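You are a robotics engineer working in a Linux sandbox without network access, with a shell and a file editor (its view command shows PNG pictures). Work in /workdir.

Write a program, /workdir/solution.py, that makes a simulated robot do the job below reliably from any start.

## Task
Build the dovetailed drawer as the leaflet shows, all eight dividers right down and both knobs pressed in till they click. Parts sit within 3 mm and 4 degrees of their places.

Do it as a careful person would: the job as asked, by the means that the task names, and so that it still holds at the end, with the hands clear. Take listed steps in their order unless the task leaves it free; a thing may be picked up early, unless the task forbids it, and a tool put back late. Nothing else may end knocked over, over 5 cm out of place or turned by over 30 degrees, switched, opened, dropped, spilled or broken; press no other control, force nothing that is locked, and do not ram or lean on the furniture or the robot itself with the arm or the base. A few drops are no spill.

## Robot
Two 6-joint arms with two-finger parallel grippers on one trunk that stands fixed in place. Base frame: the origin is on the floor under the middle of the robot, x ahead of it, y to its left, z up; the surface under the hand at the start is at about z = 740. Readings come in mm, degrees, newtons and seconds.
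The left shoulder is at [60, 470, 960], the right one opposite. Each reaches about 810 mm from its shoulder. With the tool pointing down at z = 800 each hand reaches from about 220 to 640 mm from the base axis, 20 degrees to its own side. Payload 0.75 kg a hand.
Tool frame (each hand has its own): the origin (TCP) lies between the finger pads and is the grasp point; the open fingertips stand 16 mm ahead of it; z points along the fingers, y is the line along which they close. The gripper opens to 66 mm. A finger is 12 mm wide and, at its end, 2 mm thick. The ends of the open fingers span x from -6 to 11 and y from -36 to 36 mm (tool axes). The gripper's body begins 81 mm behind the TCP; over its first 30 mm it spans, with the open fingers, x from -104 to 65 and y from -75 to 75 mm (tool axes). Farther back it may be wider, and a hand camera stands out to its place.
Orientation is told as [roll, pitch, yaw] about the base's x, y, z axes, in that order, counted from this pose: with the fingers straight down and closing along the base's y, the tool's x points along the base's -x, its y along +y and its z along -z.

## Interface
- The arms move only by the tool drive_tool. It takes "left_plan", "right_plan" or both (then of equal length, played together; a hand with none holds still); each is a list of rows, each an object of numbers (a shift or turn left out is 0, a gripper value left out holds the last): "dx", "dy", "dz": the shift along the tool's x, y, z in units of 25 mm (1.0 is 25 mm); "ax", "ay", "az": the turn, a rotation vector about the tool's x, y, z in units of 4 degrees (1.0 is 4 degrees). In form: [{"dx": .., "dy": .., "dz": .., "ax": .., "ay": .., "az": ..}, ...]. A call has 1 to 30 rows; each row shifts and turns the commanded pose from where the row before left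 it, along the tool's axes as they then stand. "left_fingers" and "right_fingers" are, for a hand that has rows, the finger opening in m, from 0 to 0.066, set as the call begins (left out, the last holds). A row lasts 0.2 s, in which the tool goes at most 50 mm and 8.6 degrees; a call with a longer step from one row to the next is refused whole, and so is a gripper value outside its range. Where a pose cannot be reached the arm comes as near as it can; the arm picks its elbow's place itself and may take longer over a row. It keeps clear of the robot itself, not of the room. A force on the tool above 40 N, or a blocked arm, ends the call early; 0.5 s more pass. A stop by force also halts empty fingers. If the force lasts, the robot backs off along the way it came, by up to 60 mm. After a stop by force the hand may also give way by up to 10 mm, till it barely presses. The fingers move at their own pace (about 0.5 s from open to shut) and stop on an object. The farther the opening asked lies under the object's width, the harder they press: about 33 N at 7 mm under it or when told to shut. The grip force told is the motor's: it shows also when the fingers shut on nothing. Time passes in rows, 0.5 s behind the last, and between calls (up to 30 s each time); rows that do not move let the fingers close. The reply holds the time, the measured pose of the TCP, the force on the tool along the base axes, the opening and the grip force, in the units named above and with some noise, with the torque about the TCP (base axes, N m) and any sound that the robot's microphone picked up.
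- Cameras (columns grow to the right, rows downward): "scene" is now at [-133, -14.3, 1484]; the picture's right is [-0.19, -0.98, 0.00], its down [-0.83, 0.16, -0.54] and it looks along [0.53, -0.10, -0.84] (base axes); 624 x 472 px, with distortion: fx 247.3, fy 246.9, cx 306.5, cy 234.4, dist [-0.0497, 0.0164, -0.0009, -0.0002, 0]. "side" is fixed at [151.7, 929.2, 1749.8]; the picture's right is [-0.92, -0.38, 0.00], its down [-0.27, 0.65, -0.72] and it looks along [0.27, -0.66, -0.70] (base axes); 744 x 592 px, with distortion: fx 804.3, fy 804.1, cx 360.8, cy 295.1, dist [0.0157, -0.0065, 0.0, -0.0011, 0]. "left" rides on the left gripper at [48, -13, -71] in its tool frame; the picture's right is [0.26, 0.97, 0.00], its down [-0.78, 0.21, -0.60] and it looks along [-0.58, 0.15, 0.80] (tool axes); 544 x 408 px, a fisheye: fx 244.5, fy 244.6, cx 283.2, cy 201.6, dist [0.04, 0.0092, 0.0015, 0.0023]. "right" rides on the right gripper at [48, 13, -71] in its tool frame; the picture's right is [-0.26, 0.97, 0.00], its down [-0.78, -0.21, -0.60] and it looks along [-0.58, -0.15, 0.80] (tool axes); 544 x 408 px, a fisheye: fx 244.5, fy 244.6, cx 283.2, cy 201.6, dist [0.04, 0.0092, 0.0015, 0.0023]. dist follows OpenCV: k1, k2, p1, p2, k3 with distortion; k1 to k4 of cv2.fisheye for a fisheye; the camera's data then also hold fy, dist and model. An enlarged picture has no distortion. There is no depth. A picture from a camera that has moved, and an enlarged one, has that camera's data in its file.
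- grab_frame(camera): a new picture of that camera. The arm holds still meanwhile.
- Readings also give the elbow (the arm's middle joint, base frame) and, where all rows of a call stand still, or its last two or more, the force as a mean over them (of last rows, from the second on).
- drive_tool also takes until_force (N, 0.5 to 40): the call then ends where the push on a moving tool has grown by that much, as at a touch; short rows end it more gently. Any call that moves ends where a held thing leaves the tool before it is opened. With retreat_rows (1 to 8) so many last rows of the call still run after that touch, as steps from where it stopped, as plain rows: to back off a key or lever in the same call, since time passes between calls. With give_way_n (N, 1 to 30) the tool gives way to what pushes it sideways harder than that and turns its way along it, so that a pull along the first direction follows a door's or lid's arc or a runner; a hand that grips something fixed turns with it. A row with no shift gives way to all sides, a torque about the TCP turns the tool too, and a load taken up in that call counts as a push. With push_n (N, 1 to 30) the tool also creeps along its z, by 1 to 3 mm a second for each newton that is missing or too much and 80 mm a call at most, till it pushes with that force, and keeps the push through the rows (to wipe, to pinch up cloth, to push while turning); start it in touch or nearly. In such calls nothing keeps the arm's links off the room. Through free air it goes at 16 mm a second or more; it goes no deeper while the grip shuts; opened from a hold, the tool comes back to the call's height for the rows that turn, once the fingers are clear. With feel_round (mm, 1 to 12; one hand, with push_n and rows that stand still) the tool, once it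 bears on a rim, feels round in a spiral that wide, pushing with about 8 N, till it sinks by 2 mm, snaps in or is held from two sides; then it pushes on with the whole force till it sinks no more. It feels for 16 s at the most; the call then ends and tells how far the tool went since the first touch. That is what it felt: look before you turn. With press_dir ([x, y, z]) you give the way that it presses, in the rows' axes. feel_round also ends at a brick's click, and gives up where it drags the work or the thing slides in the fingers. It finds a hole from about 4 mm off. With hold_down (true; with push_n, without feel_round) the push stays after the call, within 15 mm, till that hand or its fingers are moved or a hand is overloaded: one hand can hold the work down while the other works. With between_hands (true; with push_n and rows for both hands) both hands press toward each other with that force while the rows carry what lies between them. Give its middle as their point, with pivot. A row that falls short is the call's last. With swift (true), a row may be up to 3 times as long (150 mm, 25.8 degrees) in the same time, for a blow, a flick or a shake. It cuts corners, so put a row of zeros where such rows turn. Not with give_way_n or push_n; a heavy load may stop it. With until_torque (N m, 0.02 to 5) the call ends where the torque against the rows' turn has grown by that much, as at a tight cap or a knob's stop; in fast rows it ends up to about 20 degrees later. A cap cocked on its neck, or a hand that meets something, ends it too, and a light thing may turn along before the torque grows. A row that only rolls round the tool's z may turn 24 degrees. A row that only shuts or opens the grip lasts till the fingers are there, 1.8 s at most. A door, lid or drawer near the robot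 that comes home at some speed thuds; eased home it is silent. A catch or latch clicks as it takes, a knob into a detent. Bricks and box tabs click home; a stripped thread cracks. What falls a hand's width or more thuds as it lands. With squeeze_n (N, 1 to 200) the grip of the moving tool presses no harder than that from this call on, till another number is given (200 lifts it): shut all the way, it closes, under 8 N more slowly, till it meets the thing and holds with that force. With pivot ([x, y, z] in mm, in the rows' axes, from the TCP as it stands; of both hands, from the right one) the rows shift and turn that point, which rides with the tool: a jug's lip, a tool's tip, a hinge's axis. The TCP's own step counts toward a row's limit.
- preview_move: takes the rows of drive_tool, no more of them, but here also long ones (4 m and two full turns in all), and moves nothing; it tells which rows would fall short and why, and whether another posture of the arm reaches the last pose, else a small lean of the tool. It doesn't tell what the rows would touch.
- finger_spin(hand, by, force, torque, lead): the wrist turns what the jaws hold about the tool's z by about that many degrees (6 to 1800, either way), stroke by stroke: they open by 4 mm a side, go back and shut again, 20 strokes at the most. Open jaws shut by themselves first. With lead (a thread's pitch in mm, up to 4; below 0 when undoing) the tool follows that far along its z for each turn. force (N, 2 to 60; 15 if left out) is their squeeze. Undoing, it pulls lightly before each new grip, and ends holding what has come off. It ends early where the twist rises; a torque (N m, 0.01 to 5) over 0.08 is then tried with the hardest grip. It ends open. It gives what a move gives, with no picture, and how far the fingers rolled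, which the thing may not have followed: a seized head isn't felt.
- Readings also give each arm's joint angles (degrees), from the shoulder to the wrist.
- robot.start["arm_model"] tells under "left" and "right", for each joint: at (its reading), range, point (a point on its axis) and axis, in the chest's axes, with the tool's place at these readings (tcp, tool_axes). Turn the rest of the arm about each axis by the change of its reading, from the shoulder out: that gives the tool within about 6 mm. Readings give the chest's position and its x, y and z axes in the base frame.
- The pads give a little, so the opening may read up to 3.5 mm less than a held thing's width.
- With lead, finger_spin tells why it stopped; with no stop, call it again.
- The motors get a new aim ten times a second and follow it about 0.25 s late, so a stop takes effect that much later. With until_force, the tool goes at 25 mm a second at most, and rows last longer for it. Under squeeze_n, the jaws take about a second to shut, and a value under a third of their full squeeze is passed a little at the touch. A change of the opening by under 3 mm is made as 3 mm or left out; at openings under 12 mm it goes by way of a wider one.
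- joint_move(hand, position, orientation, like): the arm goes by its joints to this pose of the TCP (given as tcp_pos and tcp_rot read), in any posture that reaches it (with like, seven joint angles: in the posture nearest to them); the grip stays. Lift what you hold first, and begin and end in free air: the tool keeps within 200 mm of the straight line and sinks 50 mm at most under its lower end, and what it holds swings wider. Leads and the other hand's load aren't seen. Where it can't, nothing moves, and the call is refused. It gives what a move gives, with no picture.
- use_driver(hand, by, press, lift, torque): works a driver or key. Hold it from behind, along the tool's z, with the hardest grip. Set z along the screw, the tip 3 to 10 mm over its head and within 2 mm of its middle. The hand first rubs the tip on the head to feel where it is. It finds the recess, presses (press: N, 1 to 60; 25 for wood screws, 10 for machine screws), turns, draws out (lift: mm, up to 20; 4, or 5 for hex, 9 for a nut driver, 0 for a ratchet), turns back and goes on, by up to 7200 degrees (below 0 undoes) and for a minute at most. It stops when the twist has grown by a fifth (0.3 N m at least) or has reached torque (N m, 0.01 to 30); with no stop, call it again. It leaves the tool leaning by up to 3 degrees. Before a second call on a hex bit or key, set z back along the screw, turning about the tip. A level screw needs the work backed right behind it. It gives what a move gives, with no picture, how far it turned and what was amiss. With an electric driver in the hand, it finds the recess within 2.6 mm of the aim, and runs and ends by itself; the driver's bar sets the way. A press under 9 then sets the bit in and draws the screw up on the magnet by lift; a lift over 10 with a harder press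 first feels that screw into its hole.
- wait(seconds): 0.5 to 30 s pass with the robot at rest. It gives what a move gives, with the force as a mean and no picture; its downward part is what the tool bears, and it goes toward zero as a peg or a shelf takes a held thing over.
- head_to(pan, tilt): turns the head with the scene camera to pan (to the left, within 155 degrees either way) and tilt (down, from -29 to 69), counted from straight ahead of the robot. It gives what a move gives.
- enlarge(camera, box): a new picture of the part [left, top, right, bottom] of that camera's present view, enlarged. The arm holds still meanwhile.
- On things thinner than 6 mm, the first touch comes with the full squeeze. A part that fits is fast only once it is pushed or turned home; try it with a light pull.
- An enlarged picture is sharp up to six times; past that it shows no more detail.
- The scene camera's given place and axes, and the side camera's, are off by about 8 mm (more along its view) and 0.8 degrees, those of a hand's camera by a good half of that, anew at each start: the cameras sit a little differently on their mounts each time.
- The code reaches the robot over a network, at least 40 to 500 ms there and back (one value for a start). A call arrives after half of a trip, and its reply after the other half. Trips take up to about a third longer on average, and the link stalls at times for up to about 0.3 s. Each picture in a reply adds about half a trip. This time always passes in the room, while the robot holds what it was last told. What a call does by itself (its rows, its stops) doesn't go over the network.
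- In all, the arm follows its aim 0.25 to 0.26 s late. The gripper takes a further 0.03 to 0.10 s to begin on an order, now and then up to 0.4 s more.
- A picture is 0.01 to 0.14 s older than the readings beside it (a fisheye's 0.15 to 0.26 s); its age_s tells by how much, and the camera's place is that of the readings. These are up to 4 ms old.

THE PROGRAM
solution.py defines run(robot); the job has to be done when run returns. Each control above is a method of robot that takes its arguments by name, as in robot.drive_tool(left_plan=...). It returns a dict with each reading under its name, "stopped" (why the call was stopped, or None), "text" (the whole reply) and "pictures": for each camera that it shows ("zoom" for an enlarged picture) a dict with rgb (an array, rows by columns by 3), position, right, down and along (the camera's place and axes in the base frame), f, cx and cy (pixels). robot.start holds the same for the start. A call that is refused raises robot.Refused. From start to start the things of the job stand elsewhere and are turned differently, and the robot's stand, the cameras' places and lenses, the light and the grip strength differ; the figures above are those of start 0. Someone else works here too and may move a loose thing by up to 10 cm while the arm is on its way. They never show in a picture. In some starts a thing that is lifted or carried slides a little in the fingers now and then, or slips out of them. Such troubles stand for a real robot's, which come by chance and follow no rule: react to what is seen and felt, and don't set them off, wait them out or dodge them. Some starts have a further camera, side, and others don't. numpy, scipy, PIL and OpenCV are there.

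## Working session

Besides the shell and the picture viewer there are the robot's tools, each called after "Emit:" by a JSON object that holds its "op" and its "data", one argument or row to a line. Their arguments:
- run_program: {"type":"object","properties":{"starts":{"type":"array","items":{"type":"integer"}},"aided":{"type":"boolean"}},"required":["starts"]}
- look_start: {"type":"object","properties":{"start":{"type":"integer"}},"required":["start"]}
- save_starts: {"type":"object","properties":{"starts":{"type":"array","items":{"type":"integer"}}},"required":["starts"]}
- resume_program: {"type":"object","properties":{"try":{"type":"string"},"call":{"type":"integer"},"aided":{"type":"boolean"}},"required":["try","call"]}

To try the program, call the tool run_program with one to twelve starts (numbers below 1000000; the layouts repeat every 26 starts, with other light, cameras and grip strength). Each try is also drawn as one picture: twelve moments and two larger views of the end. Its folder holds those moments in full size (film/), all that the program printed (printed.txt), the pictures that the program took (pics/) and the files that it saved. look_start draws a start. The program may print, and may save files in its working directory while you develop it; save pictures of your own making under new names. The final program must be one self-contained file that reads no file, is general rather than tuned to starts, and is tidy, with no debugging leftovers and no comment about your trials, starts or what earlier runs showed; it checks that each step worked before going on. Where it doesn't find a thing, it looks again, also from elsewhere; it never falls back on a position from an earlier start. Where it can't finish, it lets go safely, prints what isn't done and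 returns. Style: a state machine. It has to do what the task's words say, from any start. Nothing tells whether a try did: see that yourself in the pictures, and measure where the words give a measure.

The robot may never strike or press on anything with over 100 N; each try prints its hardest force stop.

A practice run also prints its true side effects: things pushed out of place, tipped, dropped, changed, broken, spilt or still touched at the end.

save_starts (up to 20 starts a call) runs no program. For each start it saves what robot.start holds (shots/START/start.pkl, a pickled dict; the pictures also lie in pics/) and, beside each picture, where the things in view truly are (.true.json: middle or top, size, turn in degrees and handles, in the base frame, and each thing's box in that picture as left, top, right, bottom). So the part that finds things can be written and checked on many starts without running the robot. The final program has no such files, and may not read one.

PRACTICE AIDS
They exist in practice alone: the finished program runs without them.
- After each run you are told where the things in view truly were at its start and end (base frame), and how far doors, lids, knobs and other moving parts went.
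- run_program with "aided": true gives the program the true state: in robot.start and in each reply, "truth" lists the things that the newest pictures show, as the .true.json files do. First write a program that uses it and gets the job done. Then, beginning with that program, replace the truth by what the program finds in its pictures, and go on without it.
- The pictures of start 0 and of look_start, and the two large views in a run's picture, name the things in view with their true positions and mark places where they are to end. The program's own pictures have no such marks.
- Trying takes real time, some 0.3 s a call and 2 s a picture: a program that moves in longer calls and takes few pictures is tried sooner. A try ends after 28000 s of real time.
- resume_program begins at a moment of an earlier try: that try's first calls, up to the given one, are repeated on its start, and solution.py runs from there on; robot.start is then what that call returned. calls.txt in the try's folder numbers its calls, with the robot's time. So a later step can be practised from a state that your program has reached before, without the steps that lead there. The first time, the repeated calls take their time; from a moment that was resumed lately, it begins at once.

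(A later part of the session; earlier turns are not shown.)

```bash
cd /workdir/dev; cat d_arm.py
```

```text
# ---------------------------------------------------------------- arms

DOWN = np.diag([-1.0, 1.0, -1.0])
REACH = 588.0
OVERHEAD = TABLE + WALL + 24
JOINT_LOW = np.array([-170, -85, 12, -165, 8, -171]) * DEG
JOINT_HIGH = np.array([170, 77, 160, 165, 122, 171]) * DEG


def tool_pose(reply, hand):
    axes = Rotation.from_euler("xyz", reply[hand + "_tcp_rot"], degrees=True).as_matrix()
    return pose(reply[hand + "_tcp_pos"], axes @ DOWN)


class Chain:
    """An arm's joints: waist, shoulder, elbow, forearm roll, wrist pitch and wrist roll, all 0 when upright."""

    AXES = (EZ, EY, EY, EZ, EY, EZ)

    def __init__(self, start, hand):
        model = start["arm_model"][hand]
        points = np.array(model["point"] + [model["tcp"]])[[1, 3, 5, 7]]
        self.shoulder = points[0] + start["chest position"]
        self.upper, self.fore, self.palm = np.linalg.norm(np.diff(points, axis=0), axis=1)

    def frames(self, q):
        """The frame of each link, and last that of the tool."""
        T, out = pose(self.shoulder), []
        for axis, angle, length in zip(self.AXES, q, (0, self.upper, self.fore, 0, 0, self.palm)):
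            T = T @ pose(axes=turn(axis * angle))
            out.append(T)
            T = T @ pose(EZ * length)
        return out + [T]

    def tool(self, q):
        return self.frames(q)[-1]

    def jacobian(self, q):
        """Shift and turn of the tool for each joint, in the base's axes."""
        *links, tool = self.frames(q)
        axes = np.array([T[:3, :3] @ axis for T, axis in zip(links, self.AXES)])
        return np.vstack([np.cross(axes, tool[:3, 3] - np.array(links)[:, :3, 3]).T, axes.T])

    def joints(self, T):
        x, y, z = T[:3, 3] - self.palm * T[:3, 2] - self.shoulder
        reach = np.linalg.norm((x, y, z))
        elbow = np.arccos(np.clip((reach ** 2 - self.upper ** 2 - self.fore ** 2) / (2 * self.upper * self.fore), -1, 1))
        shoulder = np.arctan2(np.hypot(x, y), z) - np.arctan2(self.fore * np.sin(elbow), self.upper + self.fore * np.cos(elbow))
        waist = np.arctan2(y, x)
        M = (turn(EZ * waist) @ turn(EY * (shoulder + elbow))).T @ T[:3, :3]
        return np.array([waist, shoulder, elbow, np.arctan2(M[1, 2], M[0, 2]), np.arccos(np.clip(M[2, 2], -1, 1)),
                         np.arctan2(M[2, 1], -M[2, 0])])


class Trouble(Exception):
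    """A step did not go as it should."""


class Calibration:
    """Where the tool truly is at given joint readings; a Kalman filter learns it from the hand camera."""

    # Shift and tilt of the arm's foot, joint offsets, sag of the links, shift and turn of the tool.
    SPREAD = np.r_[12, 12, 5, [0.5 * DEG] * 2, np.array([1, 0.6, 0.6, 1, 1, 2]) * DEG, [0.6 * DEG] * 4, [3] * 3, [2 * DEG] * 3]
    DRIFT = np.r_[[0.7] * 3, np.zeros(12), [0.3] * 3, [0.25 * DEG] * 3]

    def __init__(self, chain):
        self.chain, self.state, self.covariance = chain, np.zeros(len(self.SPREAD)), np.diag(self.SPREAD ** 2)
        self.last = None

    def tool(self, q, state=None):
        s = self.state if state is None else state
        upper, fore, hand = np.sin(np.cumsum(q[[1, 2, 4]]))
        sag = np.array([0, s[11] * upper + s[12] * fore, s[13] * fore, 0, s[14] * hand, 0])
        foot = pose(s[:3]) @ about(self.chain.shoulder, (s[3], s[4], 0))
        return foot @ self.chain.tool(q + s[5:11] + sag) @ pose(s[15:18], turn(s[18:21]))

    def joints(self, T):
        """The readings at which the tool is truly at this pose."""
        q = self.chain.joints(T)
        for _ in range(4):
            q = self.chain.joints(T @ inverse(self.tool(q)) @ self.chain.tool(q))
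        return q

    def doubt(self, q):
        """The freedoms of the tool's pose at these readings, about its place and in the base's axes."""
        if self.last is not None:
            way = np.linalg.norm((q - self.last) * (1, 1, 1, 0.5, 0.5, 0.3))
            self.covariance += np.diag(self.DRIFT ** 2) * min(1.0, 0.03 + way / (40 * DEG))
        self.last, here = q, self.tool(q)
        steps = np.diag(self.SPREAD) * 0.01
        slope = np.array([twist(here, self.tool(q, self.state + step)) / step.sum() for step in steps]).T
        freedoms = np.linalg.cholesky(slope @ self.covariance @ slope.T)
        self.gain = np.linalg.solve(freedoms, slope @ self.covariance).T
        self.freedoms = freedoms
        return freedoms

    def learn(self, T, covariance):
        """Takes in the pose that a fit has found within the freedoms last given."""
        for _ in range(3):
            self.state = self.state + self.gain @ np.linalg.solve(self.freedoms, twist(self.tool(self.last), T))
        self.covariance = self.covariance - self.gain @ (np.eye(6) - covariance) @ self.gain.T


class Arm:
    """Moves a tool to true poses: the aims that it sends allow for the joints' sag and friction."""

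    STILL = np.array([0.012, 0.06, 0.04, 0.03, 0.03, 0.02]) * DEG
    MOST_BIAS = np.r_[[6.0] * 3, [1.2 * DEG] * 3]

    def __init__(self, rig, hand):
        self.rig, self.hand, self.side = rig, hand, 1 if hand == "left" else -1
        self.chain = Chain(rig.reply, hand)
        self.calibration = Calibration(self.chain)
        self.q = self.chain.joints(tool_pose(rig.reply, hand))
        self.aim = self.chain.tool(self.q)
        self.wanted, self.heading, self.bias = self.q, np.ones(6), np.zeros(6)
        self.given_mount = inverse(self.aim) @ camera_pose(rig.reply["pictures"][hand])
        self.mount = self.find_mount(rig.reply["pictures"][hand])
        self.held, self.grip = None, np.eye(4)

    def find_mount(self, picture):
        """The camera's true pose on the tool, from the fingers in its picture."""
        camera = Frame(self.given_mount)
        fit = Fit([View(picture, camera)], self.fingers(np.eye(4), BLADES, "finger"))
        fit.free([camera], camera.T, leeway(4, 0.3))
        if fit.seek().refine((3, 2, 1, 0.8)).support()[0] < 0.6:
            fit.undo()
        return camera.T

    @property
    def pose(self):
        return self.calibration.tool(self.q)

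    @property
    def opening(self):
        return self.rig.reply[self.hand + "_width"]

    @property
    def force(self):
        reply = self.rig.reply
        return np.array(reply.get(self.hand + "_mean force", reply[self.hand + "_contact_force"]))

    def read(self, T):
        """Takes in a new reading of the tool's pose."""
        self.q = self.chain.joints(T)
        if self.held:
            self.held.T = self.pose @ self.grip

    def fingers(self, T, solids=FINGERS, kind="arm"):
        return [Body(kind, T @ pose(EY * side * self.opening / 2), solids[side]) for side in (-1, 1)]

    def bodies(self):
        links = self.chain.frames(self.q)
        return self.fingers(self.pose) + [Body("arm", self.pose, PALM)] + [Body("arm", links[k], LINK) for k in (1, 2)]

    def aim_for(self, q, heading):
        """The commanded pose that brings the joints to these readings when they come in these directions."""
        upper, fore = np.sin(np.cumsum(q[1:3]))
        load = 0.55 * upper + 0.45 * fore
        sag = np.array([0, 1.9 * load, 0.4, 0, 0, 0])
        friction = np.array([0.12, 0.25 + 1.15 * load, 0.43, 0.13, 0.16, 0.15])
        return nudged(self.chain.tool(q - (sag - heading * friction) * DEG), self.bias)

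    def send(self, aims, opening=None, **options):
        """Plays commanded poses; a stop lifts the hand clear and is a trouble."""
        rows = []
        for aim in aims:
            start, (distance, angle) = self.aim, apart(self.aim, aim)
            count = int(max(distance / 48, angle / (8.3 * DEG))) + 1
            for k in range(1, count + 1):
                step = inverse(self.aim) @ between(start, aim, k / count)
                rows.append(dict(zip(("dx", "dy", "dz", "ax", "ay", "az"),
                                     np.r_[step[:3, 3] / 25, turn_of(step) / (4 * DEG)].tolist())))
                self.aim = between(start, aim, k / count)
        if opening is not None:
            options[self.hand + "_fingers"] = float(np.clip(opening, 0, 66)) / 1000
        for k in range(0, len(rows), 30):
            stopped = self.rig.call("drive_tool", **{self.hand + "_plan": rows[k:k + 30]}, **options)["stopped"]
            if stopped:
                self.wanted, self.aim = self.q, self.aim_for(self.q, np.zeros(6))
                return stopped
        return None

    def follow(self, path, opening=None, learning=0.3):
        """Goes through these joint readings, one a row. Coming down in free air, it learns by how much it misses."""
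        aims = []
        for q in path:
            moves = np.abs(q - self.wanted) > self.STILL
            self.heading = np.where(moves, np.sign(q - self.wanted), self.heading)
            self.wanted = np.where(moves, q, self.wanted)
            aims.append(self.aim_for(q, self.heading))
        self.wanted = path[-1]
        stopped = self.send(aims + aims[-1:], opening)
        if stopped:
            raise Trouble(f"the {self.hand} arm was stopped: {stopped}")
        if self.heading[1] > 0:
            miss = twist(self.chain.tool(self.q), self.chain.tool(self.wanted))
            self.bias = np.clip(self.bias + learning * miss, -self.MOST_BIAS, self.MOST_BIAS)

    def straight(self, start, goal, step):
        """The joint readings along a straight line between true poses, so many mm apart."""
        distance, angle = apart(start, goal)
        count = int(max(distance, angle * 250) / step) + 1
        return [self.joints(between(start, goal, k / count)) for k in range(1, count + 1)]

    def joints(self, T):
        return np.clip(self.calibration.joints(self.in_reach(T)), JOINT_LOW, JOINT_HIGH)

    def line(self, goal, step=20.0, **options):
        self.follow(self.straight(self.calibration.tool(self.wanted), goal, step), **options)

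    def home_in(self, via, goal, tolerance, tries=5):
        """Comes to the goal by the same short way again and again, till it ends within the tolerance."""
        for k in range(tries):
            self.follow(self.straight(self.calibration.tool(self.wanted), via, 5) + self.straight(via, goal, 1.5), learning=0)
            miss = twist(self.pose, goal)
            if np.abs(miss / tolerance).max() < 1 + k / 4:
                break
            self.bias = np.clip(self.bias + 0.7 * miss, -self.MOST_BIAS, self.MOST_BIAS)

    @staticmethod
    def miss_between(A, B):
        return np.linalg.norm(twist(A, B) * (1, 1, 0.5, 50, 50, 100))

    def in_reach(self, T):
        """The pose, drawn toward the shoulder where it lies too far out."""
        wrist = T[:3, 3] - T[:3, 2] * self.chain.palm - self.chain.shoulder
        return pose(-unit(wrist * (1, 1, 0)) * max(0, np.linalg.norm(wrist) - REACH - 8)) @ T

    def lowest(self, T):
        """The height of the lowest point of the fingers and their load, with the tool at this pose."""
        points = [carry(T, EZ * TIP)[None]] + ([Body(self.held.kind, T @ self.grip).corners()] if self.held else [])
        return np.vstack(points)[:, 2].min()

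    def overhead(self, T):
        """The pose raised till the hand and its load pass over everything on the table."""
        return lifted(T, max(0, OVERHEAD - self.lowest(T)))

    def travel(self, goal, opening=None):
        """Rises, goes across on the near side of the table, and comes down at the goal."""
        start = self.calibration.tool(self.wanted)
        up, over = self.overhead(start), self.overhead(goal)
        marks = [up[:3, 3], over[:3, 3]]
        if np.linalg.norm(marks[0] - marks[1]) > 150:
            marks[1:1] = [np.r_[min(mark[0], 470), mark[1:]] for mark in marks]
        way = np.cumsum([0] + [np.linalg.norm(b - a) + 1e-6 for a, b in zip(marks, marks[1:])])
        swing = np.linspace(*(self.calibration.joints(self.in_reach(T)) for T in (up, over)), 9)
        yaws = np.unwrap([np.arctan2(*self.calibration.tool(q)[1::-1, 1]) for q in swing])
        yaw = yaws[-1] - yaws[0]
        count = int(max(way[-1] / 28, abs(yaw) / (5 * DEG), np.ptp(swing, axis=0).max() / (6 * DEG))) + 4
        path = self.straight(start, up, 20.0)
        for share in (1 - np.cos(np.linspace(0, np.pi, count)[1:])) / 2:
            axes = turn(EZ * yaw * share) @ between(up, pose(axes=turn(-EZ * yaw)) @ over, share)[:3, :3]
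            place = np.array([np.interp(share * way[-1], way, axis) for axis in np.transpose(marks)])
            path.append(self.joints(self.overhead(pose(place, axes))))
        self.follow(path + self.straight(over, goal, 20.0), opening=opening)

    def strain(self, T):
        """0 for a pose that is reached with ease."""
        q = self.calibration.joints(T)
        wrist = np.linalg.norm(self.chain.frames(q)[4][:3, 3] - self.chain.shoulder)
        beyond = np.maximum(JOINT_LOW + 12 * DEG - q, q - JOINT_HIGH + 12 * DEG).clip(0)[[0, 1, 3, 4, 5]]
        return (((beyond / (3 * DEG)) ** 2).sum() + (max(0, wrist - REACH + 45) / 30) ** 2 + (max(0, wrist - REACH) / 2) ** 2
                + self.miss_between(self.calibration.tool(q), T))

    def jump(self, goal):
        """Goes by the robot's own joint move, after which the commanded pose is known exactly."""
        self.wanted = self.calibration.joints(goal)
        aim = self.aim_for(self.wanted, np.sign(self.wanted - self.q))
        angles = Rotation.from_matrix(aim[:3, :3] @ DOWN).as_euler("xyz", degrees=True)
        self.rig.call("joint_move", hand=self.hand, position=aim[:3, 3].tolist(), orientation=angles.tolist())
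        self.aim = aim

    def back_off(self, shift):
        """Leaves what the tool has pressed on, from wherever the robot's own pressing has left its aim."""
        self.send([pose(shift * share) @ self.aim for share in np.linspace(0.2, 1, 5)])
        self.jump(self.pose)

    def set_fingers(self, opening, rows=4):
        self.send([self.aim] * rows, opening)


class Rig:
    """The robot with its newest readings."""

    def __init__(self, robot):
        self.robot, self.reply = robot, robot.start
        self.left, self.right = self.arms = Arm(self, "left"), Arm(self, "right")

    def call(self, control, **arguments):
        self.reply = getattr(self.robot, control)(**arguments)
        for arm in self.arms:
            arm.read(tool_pose(self.reply, arm.hand))
        return self.reply

    def picture(self, camera, box=None):
        if box is None:
            return self.robot.grab_frame(camera=camera)["pictures"][camera]
        return self.robot.enlarge(camera=camera, box=[int(v) for v in box])["pictures"]["zoom"]
```

```bash
cd /workdir/dev; cat e_find.py f_bench.py g_drag.py h_grasp.py
```

```text
# ---------------------------------------------------------------- searching the table

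class TopView:
    """Pictures laid flat on planes over the table, in which the outlines of upright boxes are searched."""

    CELL, WAYS, RIM = 2.0, 24, 75

    def __init__(self, views, low, high, table_rim=None):
        self.views, self.low = views, np.array(low, float)
        self.size = np.ceil((np.array(high) - low) / self.CELL).astype(int)
        cells = np.mgrid[-self.RIM:self.size[0] + self.RIM, -self.RIM:self.size[1] + self.RIM]
        self.grid, self.planes = cells.transpose(1, 2, 0) * self.CELL + low, {}
        angles = np.arange(self.WAYS) * 2 * np.pi / self.WAYS
        self.normals = np.c_[np.cos(angles), np.sin(angles)].astype(np.float32)
        self.turned_away = np.moveaxis((self.grid - views[0].camera.T[:2, 3]) @ self.normals.T > 0, 2, 0)
        self.table_rim = self.grey_patch() if table_rim is None else table_rim
        self.on_table = self.filled([self.table_rim], self.low, self.size)

    def flatten(self, z):
        """The colours on a plane, how wooden they are, and where the pictures show them."""
        shape = self.grid.shape[:2]
        points = np.c_[self.grid.reshape(-1, 2), np.full(shape[0] * shape[1], z)]
        rgb, margin = np.zeros(shape + (3,), np.float32), np.zeros(shape)
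        for view in self.views:
            uv = view.pixels(points).reshape(*shape, 2)
            room = np.minimum(uv, np.array([view.width, view.height]) - uv).min(2)
            rgb[room > margin] = view.colours(uv)[room > margin]
            margin = np.maximum(margin, room)
        warmth = cv2.blur(np.log((rgb[..., 0] + 15) / (rgb[..., 2] + 15)), (3, 3))
        table = np.percentile(warmth[margin > 0], 25) if margin.any() else 0
        return rgb, np.clip((warmth - np.float32(table) - 0.05) / 0.15, 0, 1), margin > 4

    def grey_patch(self):
        """The rim of the largest grey patch."""
        _, wood, seen = self.flatten(TABLE)
        inner = np.s_[self.RIM:-self.RIM, self.RIM:-self.RIM]
        grey = cv2.erode(((wood < 0.5) & seen)[inner].astype(np.uint8), np.ones((7, 7)))
        _, labels, stats, _ = cv2.connectedComponentsWithStats(grey)
        if len(stats) < 2:
            raise Trouble("the table is not to be seen")
        points = self.grid[inner][labels == 1 + np.argmax(stats[1:, cv2.CC_STAT_AREA])]
        return points[ConvexHull(points).vertices]

    @classmethod
    def filled(cls, polygons, low, size):
        """A map of cells that is 1 inside these convex polygons."""
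        out = np.zeros(size, np.uint8)
        for corners in polygons:
            cells = np.round((corners[:, :2] - low) / cls.CELL).astype(np.int32)
            cv2.fillConvexPoly(out, cv2.convexHull(cells[:, ::-1].copy()), 1)
        return out

    def plane(self, z):
        """How clearly wood ends at each cell, for each way that its edge may face."""
        if z not in self.planes:
            rgb, wood, seen = self.flatten(z)
            light = np.log(rgb.sum(2) + 60)
            out = np.zeros(self.turned_away.shape, np.float32)
            for weight, feature, size in ((170, woodness(rgb), 0.1), (85, light, 0.06)):
                slope = np.stack([cv2.Sobel(feature, cv2.CV_32F, i, 1 - i) / -4 for i in (0, 1)], axis=2)
                strength = (slope ** 2).sum(2)
                along = np.moveaxis(unit(slope) @ self.normals.T, 2, 0)
                share = along * along if feature is light else np.maximum(along, 0) ** 2
                out += weight * strength / (strength + size ** 2) * (share * share) ** 2
            self.planes[z] = (out * cv2.dilate(wood, np.ones((15, 15))) * seen).astype(np.uint8)
        return self.planes[z]

    def search(self, members, count):
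        """The likeliest poses of the first member; they may be half a turn off."""
        samples, layers = [], {}
        for body in members:
            if body.kind == "knob":
                continue
            (length, width), T = body.solid.high[:2], inverse(members[0].T) @ body.T
            foot, top = round(body.T[2, 3]), round(body.T[2, 3] + body.solid.top)
            if (foot, top) not in layers:
                layers[foot, top] = np.where(self.turned_away, self.plane(top), self.plane(foot))
            for k in range(4):
                out, along = (length, width) if k % 2 == 0 else (width, length)
                side = T @ flat(0, 0, 0, k * np.pi / 2)
                for s in np.linspace(-0.9, 0.9, int((8 + along / 8) / len(members) ** 0.6)):
                    samples.append((layers[foot, top], carry(side, (out, s * along, 0)), yaw_of(side)))
        maps, points, ways = zip(*samples)
        best, best_yaw = np.zeros(self.size, np.uint16), np.zeros(self.size)
        for yaw in np.arange(0, np.pi, 1.2 * self.CELL / np.abs(points).max()):
            cells = np.round(carry(flat(0, 0, 0, yaw), points)[:, :2] / self.CELL).astype(int) + self.RIM
            facings = np.round((np.array(ways) + yaw) / (2 * np.pi) * self.WAYS).astype(int) % self.WAYS
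            score = np.zeros(self.size, np.uint16)
            for layer, (i, j), facing in zip(maps, cells, facings):
                score += layer[facing, i:i + self.size[0], j:j + self.size[1]]
            best_yaw[score > best] = yaw
            best = np.maximum(best, score)
        best *= self.on_table
        peaks = np.argwhere((best == cv2.dilate(best, np.ones((11, 11)))) & (best > 0))
        peaks = peaks[np.argsort(-best[tuple(peaks.T)].astype(int))[:count]]
        return [flat(*(self.low + peak * self.CELL), members[0].T[2, 3], best_yaw[tuple(peak)]) for peak in peaks]


def put(members, T):
    """Moves bodies together, the first one to this pose."""
    motion = T @ inverse(members[0].T)
    for body in members:
        body.T = motion @ body.T


def overlap(body, others):
    """Whether the body reaches into any of the others."""
    low, high = body.solid.low + 3, body.solid.high - 3
    points = carry(body.T, np.stack(np.meshgrid(*np.linspace(low, high, 9).T), -1).reshape(-1, 3))
    return any(other.solid.depth(carry(inverse(other.T), points)).min() < 0 for other in others)


def fit_either_way(views, members, others, distance=0.0):
    """Fits the members as they stand and turned end for end, and leaves them the better way; gives the support.

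    The camera's distance from them may be in doubt by so many mm."""
    start, camera, results = members[0].T, views[0].camera, []
    for flip in (0, np.pi):
        put(members, start @ flat(0, 0, 0, flip))
        fit, place = Fit(views, members, others), camera.T
        fit.slide(members, (12, 4), 2)
        fit.free([camera], np.eye(4), np.r_[unit(start[:3, 3] - place[:3, 3]) * distance, 0, 0, 0][:, None])
        support, points = fit.seek(1500, (5, 3, 2)).refine((2, 1.5, 1)).support()
        results.append(((support - 0.45) * points, support * points / (points + 30), members[0].T))
        camera.T = place
    _, support, best = max(results, key=lambda result: result[0])
    put(members, best)
    return support


def find(top, members, others, count, distance=0.0):
    """Puts the members where the pictures bear them out best, clear of the others; gives the support."""
    results = [(0.0, members[0].T)]
    for guess in top.search(members, 60):
        put(members, guess)
        if len(results) <= count and not overlap(members[0], others):
            support = fit_either_way(top.views, members, others, distance)
            results.append((0.0 if overlap(members[0], others) else support, members[0].T))
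    support, best = max(results, key=lambda result: result[0])
    put(members, best)
    return support


# ---------------------------------------------------------------- what stands on the table

BOARDS = ("side", "back", "face")
SLIP = leeway(np.array([3, 0, 3]), np.array([0, 3, 0]))
GIVE = leeway(np.array([0.5, 0.3, 0.5]), np.array([0.3, 0.4, 0.3]))


def stand(kind, place=(0, 0, 0)):
    return Body(kind, flat(*(EZ * TABLE + place)))


def brightness(views, body):
    """Of the top of a board."""
    points = carry(body.T, [(x, 0, WALL) for x in range(-90, 91, 10)])
    seen = [view.colours(view.pixels(points)[None])[0][view.inside(view.pixels(points))] for view in views]
    return np.median(np.vstack(seen).sum(1))


def face_right_way(views, board):
    """Turns a board end for end if the grooves show in the other rim of its top."""
    grooves, rim = LONG_AT if board.kind == "side" else SHORT_AT, THICKNESS[board.kind] / 2 - 1.5
    points = carry(board.T, [(x + step, y, WALL) for x in grooves for y in (rim, -rim) for step in (-8, 0, 8)])
    contrast = np.zeros(2)
    for view in views:
        uv = view.pixels(points).reshape(-1, 6, 2)
        seen = (view.inside(uv, 2) & (view.hits(view.screens, points) > 1).reshape(-1, 6)).all(1)
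        rgb = view.colours(uv)[seen].reshape(-1, 2, 3, 3)
        contrast += np.linalg.norm(rgb[:, :, 1] - rgb[:, :, ::2].mean(2), axis=2).sum(0)
    if contrast[1] > contrast[0]:
        board.T = board.T @ flat(0, 0, 0, np.pi)


class Bench:
    """Keeps track of all parts by looking."""

    def __init__(self, rig):
        self.rig = rig
        self.bottom, self.back, self.face = stand("bottom"), stand("back"), stand("face")
        self.sides = [stand("side"), stand("side")]
        self.longs = [stand("long", (0, y, SLOT_FLOOR)) for y in slots(3)]
        self.shorts = [stand("short", (0, y, SLOT_FLOOR)) for y in slots(5)]
        self.knobs = [stand("knob", (7.8, y, 20)) for y in (-30, 30)]
        # Things that stand on the table by themselves, each followed by what it carries.
        self.groups = [[stand("short_holder")] + self.shorts, [stand("long_holder")] + self.longs, [self.bottom],
                       [self.back], [self.face], self.sides[:1], self.sides[1:], [stand("tray")] + self.knobs]
        self.bodies = [body for group in self.groups for body in group]
        self.camera = self.whole = self.table_rim = None
        self.built = self.group_of(self.bottom)

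    def group_of(self, body):
        return next(group for group in self.groups if body in group)

    def aim_head(self):
        self.rig.call("head_to", pan=0, tilt=52)
        picture = self.rig.picture("scene")
        self.camera = Frame(camera_pose(picture))
        self.whole = View(picture, self.camera)

    def zoom(self, points):
        """An enlarged view from the head that takes in these points."""
        uv, size = self.whole.pixels(np.array(points, float)), np.array([self.whole.width, self.whole.height])
        half = size / 2 * np.clip((np.ptp(uv, axis=0) / size).max(), 1 / 6, 1)
        middle = np.clip((uv.min(0) + uv.max(0)) / 2, half, size - half)
        picture = self.rig.picture("scene", np.r_[middle - half, middle + half].round())
        return View(picture, self.camera, [Body("deck", np.eye(4), DECK)] + self.rig.left.bodies() + self.rig.right.bodies())

    def zoom_on(self, bodies, margin=12):
        return self.zoom(np.vstack([body.corners(margin) for body in bodies]))

    def hand_view(self, arm):
        picture = self.rig.picture(arm.hand)
        arm.read(camera_pose(picture) @ inverse(arm.given_mount))
        return View(picture, Frame(arm.pose @ arm.mount), arm.fingers(arm.pose))

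    def survey(self):
        """Finds everything, and with it the true height and tilt of the head's camera."""
        views = [self.zoom(box((225, 900), ys, (TABLE, TABLE + WALL))) for ys in ((190, 660), (-235, 235), (-660, -190))]
        top, found = TopView(views, (230, -660), (840, 660)), []
        self.table_rim = top.table_rim
        for group in self.groups:
            if find(top, group, found, 6, 20) < 0.47:
                raise Trouble(f"no {group[0].kind} is to be seen")
            found += group
        if brightness(views, self.back) < brightness(views, self.face):
            self.back.T, self.face.T = self.face.T, self.back.T
        fit = Fit(views, self.bodies)
        fit.free([self.camera], self.camera.T, leeway(np.array([8, 8, 20]), 0.8))
        for group in self.groups:
            fit.slide(group, 30, 4)
        fit.refine((5, 4, 3, 2, 1, 0.8))
        for board in [self.back, self.face] + self.sides:
            face_right_way(views, board)
        return fit

    def locate(self, group, reach):
        """Searches for a thing round its last place, with the head's camera."""
        centre, size = group[0].T[:2, 3], reach + np.linalg.norm(group[0].solid.high[:2])
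        view = self.zoom(box(*np.c_[centre - size, centre + size], (TABLE, TABLE + WALL)))
        top, before = TopView([view], centre - reach, centre + reach, self.table_rim), group[0].T
        support = find(top, group, [body for body in self.bodies if body not in group], 3)
        if apart(before, group[0].T)[1] > np.pi / 2:
            put(group, group[0].T @ flat(0, 0, 0, np.pi))
        if group[0].kind in BOARDS:
            face_right_way([view], group[0])
        return support

    def look(self, arm, focus=(), doubts=None):
        """Looks with the hand, and with the head at the focus; fits the hand, its load and the things near it.

        Doubts give wider freedoms to some bodies, in their own axes."""
        views, doubts = [self.hand_view(arm)], doubts or {}
        if focus:
            views.append(self.zoom_on(focus))
        tool, load = arm.pose, [arm.held] if arm.held else []
        pads = tool @ pose(EZ * (TIP - 4))
        if load:
            fit = Fit(views[:1], load, self.bodies)
            fit.free(load, pads, SLIP)
            fit.solve(bias=0.02)
        near = [b for b in self.bodies if np.linalg.norm(b.T[:3, 3] - tool[:3, 3]) < 330 or b in focus]
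        fit = Fit(views, near, self.bodies)
        hand = fit.free([views[0].camera] + views[0].screens + load, pose(tool[:3, 3]), arm.calibration.doubt(arm.q))
        groups = sorted((group for group in self.groups if any(body in near for body in group)),
                        key=lambda group: min(np.linalg.norm(body.T[:3, 3] - tool[:3, 3]) for body in group))
        for group in groups[:1]:
            fit.slide(group, 2, 0.7)
        for body, freedoms in doubts.items():
            fit.free([body], body.T @ pose((body.solid.low + body.solid.high) / 2), freedoms)
        coarse = len(fit.value)
        for group in groups[1:]:
            fit.slide(group, 2, 0.7)
        fit.solve(coarse)
        for body in self.built[1:]:
            fit.slide([body], 0.6, 0.2)
        if load:
            fit.free(load, pads, GIVE)
        if fit.refine((1.2, 0.8)).support(view=views[0])[0] < 0.35:
            fit.undo()
            raise Trouble(f"the {arm.hand} camera does not show what it should")
        arm.calibration.learn(views[0].camera.T @ inverse(arm.mount), fit.covariance[hand, hand])
        if load:
            arm.grip = inverse(arm.pose) @ arm.held.T
        return fit

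    def take_out(self, part):
        """The part no longer stands where it stood."""
        self.group_of(part).remove(part)
        self.groups = [group for group in self.groups if group]


# ---------------------------------------------------------------- sliding the bottom to the work place

def spots(xs, ys, step=30):
    """Points over a rectangle, as complex numbers."""
    x, y = (np.linspace(a, b, int((b - a) / step) + 2) for a, b in (xs, ys))
    return (x[:, None] + 1j * y).ravel()


class Room:
    """The free room round places on the table, which are given as complex numbers."""

    LOW, SIZE = np.array([100, -700]), (450, 700)

    def __init__(self, bodies):
        taken = TopView.filled([body.corners() for body in bodies], self.LOW, self.SIZE)
        free, inside = (cv2.distanceTransform(cells, cv2.DIST_L2, 3) for cells in (1 - taken, taken))
        self.map = (free - inside) * TopView.CELL

    def lack(self, places, wanted):
        i, j = (((v - low) / TopView.CELL).astype(int).clip(0, size - 1)
                for v, low, size in zip((places.real, places.imag), self.LOW, self.SIZE))
        return np.maximum(wanted - self.map[i, j], 0)


class Sliding:
    """The bottom is too wide to grip. A fingertip presses on it and drags it, and the rest trails behind."""

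    TOUCHES = np.array([0, 100, -100, 100 + 60j, 100 - 60j, -100 + 60j, -100 - 60j])
    TRAIL = np.array([1e6, 450, 450, 350, 350, 350, 350])
    RIM = np.array([p for p in spots((-120, 120), (-75, 75), 20) if abs(p.real) > 119 or abs(p.imag) > 74])
    WITH_SIDES = spots((-140, 140), (-84, 84), 14)
    WITH_BOARDS = np.r_[spots((-140, 140), (-95, 95)), spots((-85, 85), (-145, -95))]

    def __init__(self, bench):
        loose = [body for body in bench.bodies if body is not bench.bottom]
        self.room, self.later_room = Room(loose), Room([body for body in loose if body.kind != "side"])
        self.shoulders = np.array([complex(*arm.chain.shoulder[:2]) for arm in bench.rig.arms])
        self.place, self.yaw = complex(*bench.bottom.T[:2, 3]), yaw_of(bench.bottom.T)

    def site_cost(self, place, yaw):
        """Low where both arms reach all of the drawer, with its face to the right and room round it."""
        yaw = wrap(yaw, np.pi)
        cost = ((place.real - 365) / 10) ** 2 + ((place.imag + 15) / 45) ** 2 + (yaw / (6 * DEG)) ** 2
        for room, shape in ((self.room, self.WITH_SIDES), (self.later_room, self.WITH_BOARDS)):
            cost = cost + (room.lack(place[:, None] + np.exp(1j * yaw)[:, None] * shape, 16).max(1) / 4) ** 2
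        return cost

    def outcome(self, touches, shifts):
        """The cost of each row of drags, and the bottom's place and yaw after the first of them."""
        count = len(touches)
        place, yaw, cost, first = np.full(count, self.place), np.full(count, self.yaw), np.zeros(count), None
        least = self.room.lack(self.place + np.exp(1j * self.yaw) * self.RIM, 16)
        shares = np.linspace(0, 1, 7)
        for touch, shift in zip(touches.T, shifts.T):
            lever = self.TOUCHES[touch] * np.exp(1j * yaw)
            fingers = (place + lever)[:, None] + shift[:, None] * shares
            angle = np.angle((lever + 1e-6) * np.conj(shift))[:, None]
            turned = 2 * np.arctan(np.tan(angle / 2) * np.exp(-np.outer(abs(shift) / self.TRAIL[touch], shares))) - angle
            places, yaws = fingers - lever[:, None] * np.exp(1j * turned), yaw[:, None] + turned
            rims = places[..., None] + np.exp(1j * yaws)[..., None] * self.RIM
            crowding = (self.room.lack(rims, 16) - least).max((1, 2)).clip(0) + (215 - rims.real.min((1, 2))).clip(0) / 3
            reach = abs(fingers[:, :, None] - self.shoulders).max(1).min(1)
            strain = (reach - 630).clip(0) / 10 + self.room.lack(fingers, 45).max(1) / 3
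            cost += (crowding / 3) ** 2 + (strain ** 2 + 1 + abs(shift) / 150) * (abs(shift) > 1)
            place, yaw = places[:, -1], yaws[:, -1]
            first = first or (place, yaw)
        return cost + self.site_cost(place, yaw), first

    def plan(self):
        """The next drag (from, to, and the pose to be expected), or None if the bottom lies well."""
        dice, count = np.random.default_rng(0), 1200
        touches = dice.integers(len(self.TOUCHES), size=(count, 3))
        used = np.arange(3) <= dice.integers(3, size=(count, 1))
        shifts = dice.normal(size=(count, 3, 2)) @ (70, 70j) * used
        for spread in np.geomspace(50, 4, 16):
            best = np.argsort(self.outcome(touches, shifts)[0] + dice.uniform(0, spread / 5, count))[np.arange(count) % 150]
            touches, shifts = touches[best], shifts[best]
            shifts[150:] += dice.normal(size=(count - 150, 3, 2)) @ (spread, spread * 1j) * (shifts[150:] != 0) / 2
        costs, (places, yaws) = self.outcome(touches, shifts)
        k = np.argmin(costs)
        self.cost, self.best = self.site_cost(np.array([self.place]), np.array([self.yaw]))[0], costs[k]
        if self.cost < costs[k] + 1.5:
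            return None
        start = self.place + self.TOUCHES[touches[k, 0]] * np.exp(1j * self.yaw)
        ends = [np.array([p.real, p.imag, TABLE + FLOOR]) for p in (start, start + shifts[k, 0])]
        return *ends, flat(places[k].real, places[k].imag, TABLE, yaws[k])


# ---------------------------------------------------------------- grasps

def clearance(T, openings, points):
    """The room between the gripper at this pose and these points, for each opening."""
    local = carry(inverse(T), points)
    local = local[np.linalg.norm(local + 50 * EZ, axis=1) < 140]
    if not len(local):
        return np.full(len(openings), 50.0)
    palm = min(PALM.depth(local).min(), carry(T, np.vstack(PALM.corners))[:, 2].min() - TABLE) - 4
    local[:, 1] = abs(local[:, 1])
    return np.array([min(palm, FINGERS[1].depth(local - EY * opening / 2).min()) for opening in openings])


def edge_points(bodies):
    deck = np.array([(178, y, 832) for y in range(-600, 600, 4)])
    return np.vstack([deck] + [carry(body.T, body.solid.point[::2]) for body in bodies])


class Grasp:
    """A hold on a part that serves both where the part stands and at its seat."""

    # The height of the fingertips in the part's frame, and their places along it, between grooves and notches.
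    PLACES = dict(side=(WALL - 24, (-19.5, 19.5)), back=(WALL - 26, (-19.7, 19.7, -59, 59)),
                  face=(WALL - 26, (-19.7, 19.7, -59, 59)), long=(DIVIDER - 17, (-19.7, 19.7)),
                  short=(DIVIDER - 14, (-19.5, 19.5, -16, 16, -23, 23)), knob=(-3.5, (-19,)))
    MARGINS = np.array([11, 9, 7, 5, 3.5])

    def __init__(self, arm, hold, flip, cost):
        self.arm, self.hold, self.flip, self.cost = arm, hold, flip, cost
        self.opening = self.release = None

    @staticmethod
    def holds(kind):
        """Tool poses in the part's frame, each with its cost."""
        height, offsets = Grasp.PLACES[kind]
        for offset in offsets:
            for tilt in np.arange(-55, 56, 5):
                for yaw in (0, np.pi):
                    axes = turn(EY * tilt * DEG) @ turn(EZ * yaw) @ DOWN
                    yield pose((offset, 0, height), axes) @ pose((-2.5, 0, -TIP)), (tilt / 20) ** 2 + (offset / 30) ** 2

    @classmethod
    def plan(cls, arms, part, seat, bodies):
        flips = [np.eye(4)] + [flat(0, 0, 0, np.pi)] * (part.kind in ("long", "short"))
        grasps = []
        for arm in arms:
            for hold, cost in cls.holds(part.kind):
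                cost += arm.strain(lifted(part.T @ hold, 50))
                if cost < 60:
                    grasps += [cls(arm, hold, flip, cost + arm.strain(lifted(seat @ flip @ hold, 65))) for flip in flips]
        points, best = edge_points([body for body in bodies if body is not part]), None
        openings = THICKNESS[part.kind] + 2 * cls.MARGINS
        for grasp in sorted(grasps, key=lambda grasp: grasp.cost):
            if best and grasp.cost > best.cost:
                break
            rooms = [np.minimum(cls.MARGINS, clearance(T @ grasp.hold, openings, points)) for T in (part.T, seat @ grasp.flip)]
            grasp.opening, grasp.release = (openings[np.argmax(room)] for room in rooms)
            grasp.cost += sum((max(0, 7 - room.max()) / 1.5) ** 2 for room in rooms)
            best = min(best or grasp, grasp, key=lambda grasp: grasp.cost)
        return best if best and best.cost < 80 else None
```

```bash
cd /workdir/dev; cat off.py pr.sh mont.py; ls ../runs; ls ../runs/024_start0 | head -100 | tr '\n' ' '
```

```text
import pickle,json,glob,time,sys,os
for _f in sorted(glob.glob('/workdir/dev/[a-y]_*.py')): exec(compile(open(_f).read(),_f,'exec'))
np.set_printoptions(precision=2,suppress=True,linewidth=200,floatmode='fixed',sign=' ')
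def load(path):
    p=pickle.load(open(path+'.pkl','rb')) if os.path.exists(path+'.pkl') else json.load(open(path+'.json'))
    p['rgb']=cv2.imread(path+'.png')[:,:,::-1].copy(); return p
def start(n): return pickle.load(open(f'/workdir/shots/{n%26}/start.pkl','rb'))
def truth_things(n):
    th={}
    for f in glob.glob(f'/workdir/shots/{n%26}/pics/*.true.json'):
        for t in json.load(open(f))['things']: th[(t['name'],tuple(t['centre']))]=t
    return list(th.values())
def truth_bodies(n):
    out=[];L=[];S=[];K=[]
    for t in truth_things(n):
        x,y,_=t['centre'];a=t['yaw']*DEG;nm=t['name']
        if 'bottom' in nm: out.append(Body('bottom',flat(x,y,740,a)))
        elif 'side' in nm: out.append(Body('side',flat(x,y,740,a-np.pi/2)))
        elif 'back' in nm: out.append(Body('back',flat(x,y,740,a)))
        elif 'face' in nm: out.append(Body('face',flat(x,y,740,a)))
        elif 'long' in nm: L.append((x,y,a))
        elif 'short' in nm: S.append((x,y,a))
        elif 'knob' in nm: K.append((x,y,a))
    for G,h,k,n_ in((L,'long_holder','long',3),(S,'short_holder','short',5)):
        G=np.array(G); c=G.mean(0); d=G[np.argmax(G[:,1])]-G[np.argmin(G[:,1])]; a=np.arctan2(-d[0],d[1])
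        H=flat(c[0],c[1],740,a); out.append(Body(h,H))
        out+=[Body(k,H@pose((0,(i-(n_-1)/2)*35,8))) for i in range(n_)]
    c=np.mean(K,0); H=flat(c[0],c[1],740,c[2]+np.pi/2); out.append(Body('tray',H))
    out+=[Body('knob',H@pose((7.8,s*30,20))) for s in(-1,1)]
    return out
def draw(view,fit=None,bodies=None,scale=1,crop=None):
    im=np.clip(view.rgb,0,255).astype(np.uint8)[:,:,::-1].copy()
    if scale!=1: im=cv2.resize(im,None,fx=scale,fy=scale,interpolation=cv2.INTER_CUBIC)
    if fit is not None: es=[e for e in fit.edges if e.view is view]
    else:
        es=[e for e in(Edges(view,b,bodies,4) for b in bodies) if len(e)]
        for e in es: e.search(4)
    for e in es:
        uv=(view.pixels(e.points())+.5)*scale-.5
        for (u,v),s in zip(uv,e.support()):
            cv2.circle(im,(int(u*16),int(v*16)),14,(0,255,0) if s>.5 else (255,255,0) if s>.2 else (0,0,255),-1,cv2.LINE_AA,4)
    return im
def montage(ims,cols,w=None,out='/workdir/pics/m.png'):
    if w: ims=[cv2.resize(i,None,fx=w/i.shape[1],fy=w/i.shape[1],interpolation=cv2.INTER_AREA) for i in ims]
    w=max(i.shape[1] for i in ims); rows=[]
    for k in range(0,len(ims),cols):
        r=ims[k:k+cols]; h=max(i.shape[0] for i in r)
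        r=[cv2.copyMakeBorder(i,0,h-i.shape[0],0,w-i.shape[1],0) for i in r]+[np.zeros((h,w,3),np.uint8)]*(cols-len(r)); rows.append(np.hstack(r))
    cv2.imwrite(out,np.vstack(rows))
def plot(series,size=(460,330),title=''):
    im=np.full((size[1],size[0],3),255,np.uint8); P=np.vstack([np.c_[x,y] for x,y,*_ in series]); lo,hi=P.min(0),P.max(0); hi=hi+1e-9
    f=lambda x,y:np.c_[40+(np.array(x)-lo[0])/(hi[0]-lo[0])*(size[0]-50),size[1]-25-(np.array(y)-lo[1])/(hi[1]-lo[1])*(size[1]-45)].astype(np.int32)
    for (x,y,*o),c in zip(series,[(200,0,0),(0,0,220),(0,150,0),(0,140,200),(150,0,150),(90,90,90)]*5):
        p=f(x,y)
        if not o: cv2.polylines(im,[p],False,c,1,cv2.LINE_AA)
        for q in p: cv2.circle(im,tuple(map(int,q)),2,c,-1)
    for t,at in((title,(60,14)),('%.2f'%lo[0],(35,size[1]-6)),('%.2f'%hi[0],(size[0]-50,size[1]-6)),('%.2f'%lo[1],(0,size[1]-25)),('%.2f'%hi[1],(0,25))): cv2.putText(im,t,at,0,.42,(0,0,0),1)
    return im
_draw=draw
exec(open('/workdir/dev/z_dev.py').read().split('CUR={}')[0]); draw=_draw
np.set_printoptions(precision=2,suppress=True,linewidth=200,floatmode='fixed',sign=' ')
def pic_files(d):
    calls=[int(l.split()[0]) for l in open(d+'/calls.txt') if 'grab_frame' in l or 'enlarge' in l]
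    fs=sorted(glob.glob(d+'/pics/*.png'),key=lambda f:int(os.path.basename(f).split('_')[0]))
    return dict(zip(calls[::-1],fs[::-1]))
class Replay:
    """serves the pictures of a run from call n+1 on"""
    def __init__(s,d,n): s.d,s.n=d,n
    def pic(s):
        s.n+=1; f=pic_files(s.d)[s.n]; p=load(f[:-4]); p['position']=p.get('position'); return {'pictures':{f[:-4].split('_')[-1]:p}}
    def grab_frame(s,camera): return s.pic()
    def enlarge(s,camera,box): return s.pic()
def look_at(d,n):
    r=Replay(d,n); bench,arm,a,k=undump(open(f'{d}/lk_{n:04d}.pkl','rb'),r); return bench,arm,a,k
def checkpoint(f):
    return undump(open(f,'rb'),Replay(os.path.dirname(f),int(os.path.basename(f).split('_')[1])))
#!/bin/bash
# pr.sh [from to] : print the newest run's log
d=$(ls -d /workdir/runs/* | tail -1); echo $d; sed -n "${1:-1},${2:-200}p" $d/printed.txt | cut -c1-200
import sys,cv2,numpy as np
# usage: mont.py cols width files...
cols,w=int(sys.argv[1]),int(sys.argv[2]); ims=[]
for f in sys.argv[3:]:
    im=cv2.imread(f); s=w/im.shape[1]; im=cv2.resize(im,None,fx=s,fy=s,interpolation=cv2.INTER_AREA if s<1 else cv2.INTER_CUBIC)[:, :w]
    cv2.putText(im,f.split('/')[-1][:-4],(4,14),0,0.45,(0,255,0),1); ims.append(im)
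h=max(i.shape[0] for i in ims); ims=[cv2.copyMakeBorder(i,0,h-i.shape[0],0,w-i.shape[1],0) for i in ims]
while len(ims)%cols: ims.append(np.zeros_like(ims[0]))
cv2.imwrite('/workdir/pics/m.png',np.vstack([np.hstack(ims[i:i+cols]) for i in range(0,len(ims),cols)]))
003_start0
004_start0
005_start0
006_start0
007_start0
008_start0
009_start0
010_start4
011_start0
012_start27
012_start29
012_start30
012_start32
012_start34
012_start45
012_start47
012_start50
012_start51
013_start27
014_start27
015_start21
015_start5
016_start0
017_start0
018_start0
019_start0
020_start0
021_start0
022_start0
023_start0
023_start5
024_start0
L_0008.jpg L_0018.jpg L_0030.jpg L_0033.jpg L_0037.jpg L_0040.jpg L_0043.jpg L_0049.jpg L_0053.jpg L_0057.jpg L_0060.jpg L_0064.jpg L_0066.jpg L_0069.jpg L_0074.jpg L_0078.jpg L_0082.jpg L_0085.jpg L_0089.jpg L_0092.jpg L_0095.jpg L_0101.jpg L_0105.jpg L_0109.jpg L_0114.jpg L_0117.jpg L_0121.jpg L_0124.jpg L_0127.jpg L_0131.jpg L_0135.jpg L_0139.jpg L_0143.jpg L_0146.jpg L_0150.jpg L_0152.jpg L_0155.jpg L_0158.jpg L_0163.jpg L_0167.jpg L_0170.jpg L_0176.jpg calls.txt ck_0000_begin.pkl ck_0004_survey.pkl ck_0007_slide_bottom.pkl ck_0017_slide_bottom.pkl ck_0027_choose.pkl ck_0027_reach.pkl ck_0027_slide_bottom.pkl ck_0032_take.pkl ck_0038_bring.pkl ck_0042_push_side.pkl ck_0051_release.pkl ck_0053_check.pkl ck_0055_choose.pkl ck_0055_reach.pkl ck_0059_take.pkl ck_0065_bring.pkl ck_0068_push_side.pkl ck_0076_release.pkl ck_0078_check.pkl ck_0080_choose.pkl ck_0080_reach.pkl ck_0084_take.pkl ck_0090_bring.pkl ck_0094_slide_board.pkl ck_0107_release.pkl ck_0109_check.pkl ck_0111_choose.pkl ck_0111_reach.pkl ck_0116_take.pkl ck_0122_bring.pkl ck_0126_slide_board.pkl ck_0137_release.pkl ck_0139_check.pkl ck_0141_choose.pkl ck_0141_reach.pkl ck_0145_take.pkl ck_0151_bring.pkl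 ck_0154_start_knob.pkl ck_0165_release.pkl ck_0167_check.pkl ck_0169_pinch_knob.pkl ck_0176_check.pkl film film.png lk_0008.pkl lk_0018.pkl lk_0030.pkl lk_0033.pkl lk_0037.pkl lk_0040.pkl lk_0043.pkl lk_0049.pkl lk_0053.pkl lk_0057.pkl lk_0060.pkl lk_0064.pkl lk_0066.pkl 
```

View /workdir/runs/024_start0/film.png

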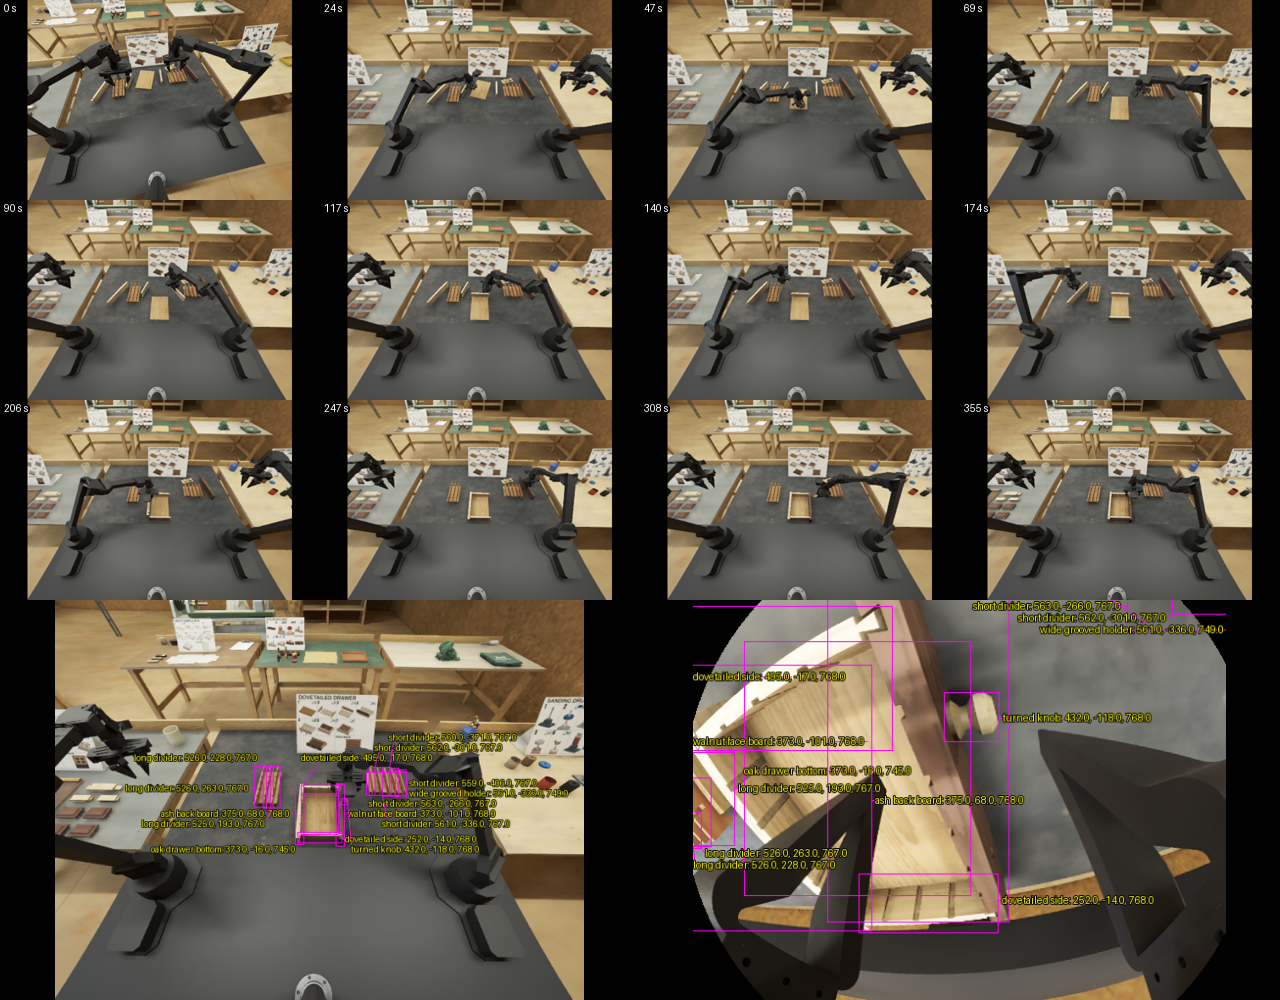

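```bash
cd /workdir; dev/pr.sh 150 260
```

```text
/workdir/runs/024_start0
  look 158 corr [-0.5 -0.2  0.3  0.0 -0.1 -0.0] sup 0.71 0.82 part 0.76/144 grip [ 0.0  0.0  0.0 -0.0 -0.0 -0.0]  off [-13.6   0.9   0.3  -0.1  -0.1   0.1] 3s
  move 161 r 8 miss [-0.6 -0.4 -0.2 -0.1 -0.1  0.3] F [-8.0 -6.0  4.0] w 22.4  off [-13.4   0.7  -0.2  -0.1   0.1   0.3]
  move 162 r 8 miss [ 0.1  0.2 -0.0  0.0 -0.1  0.2] F [-9.0 -6.0  4.0] w 22.4  off [-12.8  -0.0   0.0  -0.1  -0.0   0.2]
  move 163 r 9 miss [ 0.0 -1.4 -0.8 -0.0 -0.1  0.2] F [-9.0 -6.0  3.0] w 22.4  off [-1.5  0.0 -0.8 -0.1  0.0  0.2]
  look 163 corr [-0.3 -0.0  0.2  0.0 -0.1 -0.0] sup 0.69 0.82 part 0.74/126 grip [ 0.0 -0.0 -0.1 -0.0  0.1  0.0]  off [-1.6 -0.1 -0.5 -0.2  0.1  0.1] 4s
[165] release knob 1 t=326 real=288
  move 167 r 6 miss [ 0.3 -0.6 -1.9 -0.2 -0.1 -0.2] F [-3.0 -1.0 -8.0] w 46.4 
[167] check knob 1 t=331 real=291
  look 167 corr [-0.6 -0.1  0.4  0.0 -0.1  0.1] sup 0.79 0.82 part 0.78/128  3s
checked [-1.9 -0.2 -0.6 -0.0 -0.3 -0.0]
[169] pinch_knob knob 1 t=331 real=294
  move 170 r 23 miss [ 0.1 -0.2 -0.2  0.3 -0.1  0.0] F [14.0 12.0 -3.0] w 65.9 
  look 170 corr [-0.3 -1.1  0.8  0.1 -0.2 -0.0] sup 0.76 0.82 part 0.73/93  3s
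  move 173 r 10 miss [-1.6  0.6  1.2  0.4 -0.1  0.1] F [ 1.0  2.0  3.0] w 65.9 
   SOUND 174 heard snap
pinch 43.2 t: 350.0
left_tcp_pos: [329.0, 564.8, 1042.6]
left_tcp_rot: [-1.1, -0.5, 17.6]
left_contact_force: [0.1, 0.4, -0.5]
left_mean force: [-0.21, -0.03, -0.1]
left_ft_torque: [-0.01, -0.04, -0.02]
left_width: 37.8
left_finger_force: 0.0
left_joint angles: [-20.2, -14.1, 0.0, 108.5, 1.1, 85.2, -2.7]
left_elbow: [46.0, 464.9, 1264.9]
right_tcp_pos: [425.2, -116.6, 782.3]
right_tcp_rot: [-3.5, -3.8, 177.9]
right_contact_force: [-6.2, -4.8, 4.6]
right_mean force: [-6.47, -5.45, 4.02]
right_ft_torque: [0.22, -0.29, 0.0]
right_width: 43.2
right_finger_force: 32.3
right_joint angles: [42.0, 43.9, 0.0, 76. ['stopped', 'text', 't', 'left_tcp_pos', 'left_tcp_rot', 'left_contact_force', 'left_mean force', 'left_ft_torque', 'left_width', 'left_finger_force', 'left_j
  move 176 r 6 miss [-0.3 -1.5 -0.5 -0.1 -0.0  0.1] F [-2.0 -1.0 -6.0] w 65.9 
[176] check knob 1 t=354 real=307
  look 176 corr [-0.5 -0.6  0.4  0.0 -0.0  0.0] sup 0.76 0.82 part 0.76/92  3s
checked [-0.2 -0.1 -0.3 -0.0 -0.1 -0.1]
END real 310 [('side', array([ 2.8,  0.1,  0.0,  0.0,  0.0,  0.0])), ('side', array([ 2.1,  0.4,  0.0,  0.0,  0.0,  0.0])), ('back', array([ 2.8,  0.6,  0.0,  0.0,  0.0, -0.0])), ('face', array([ 2.6,
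```

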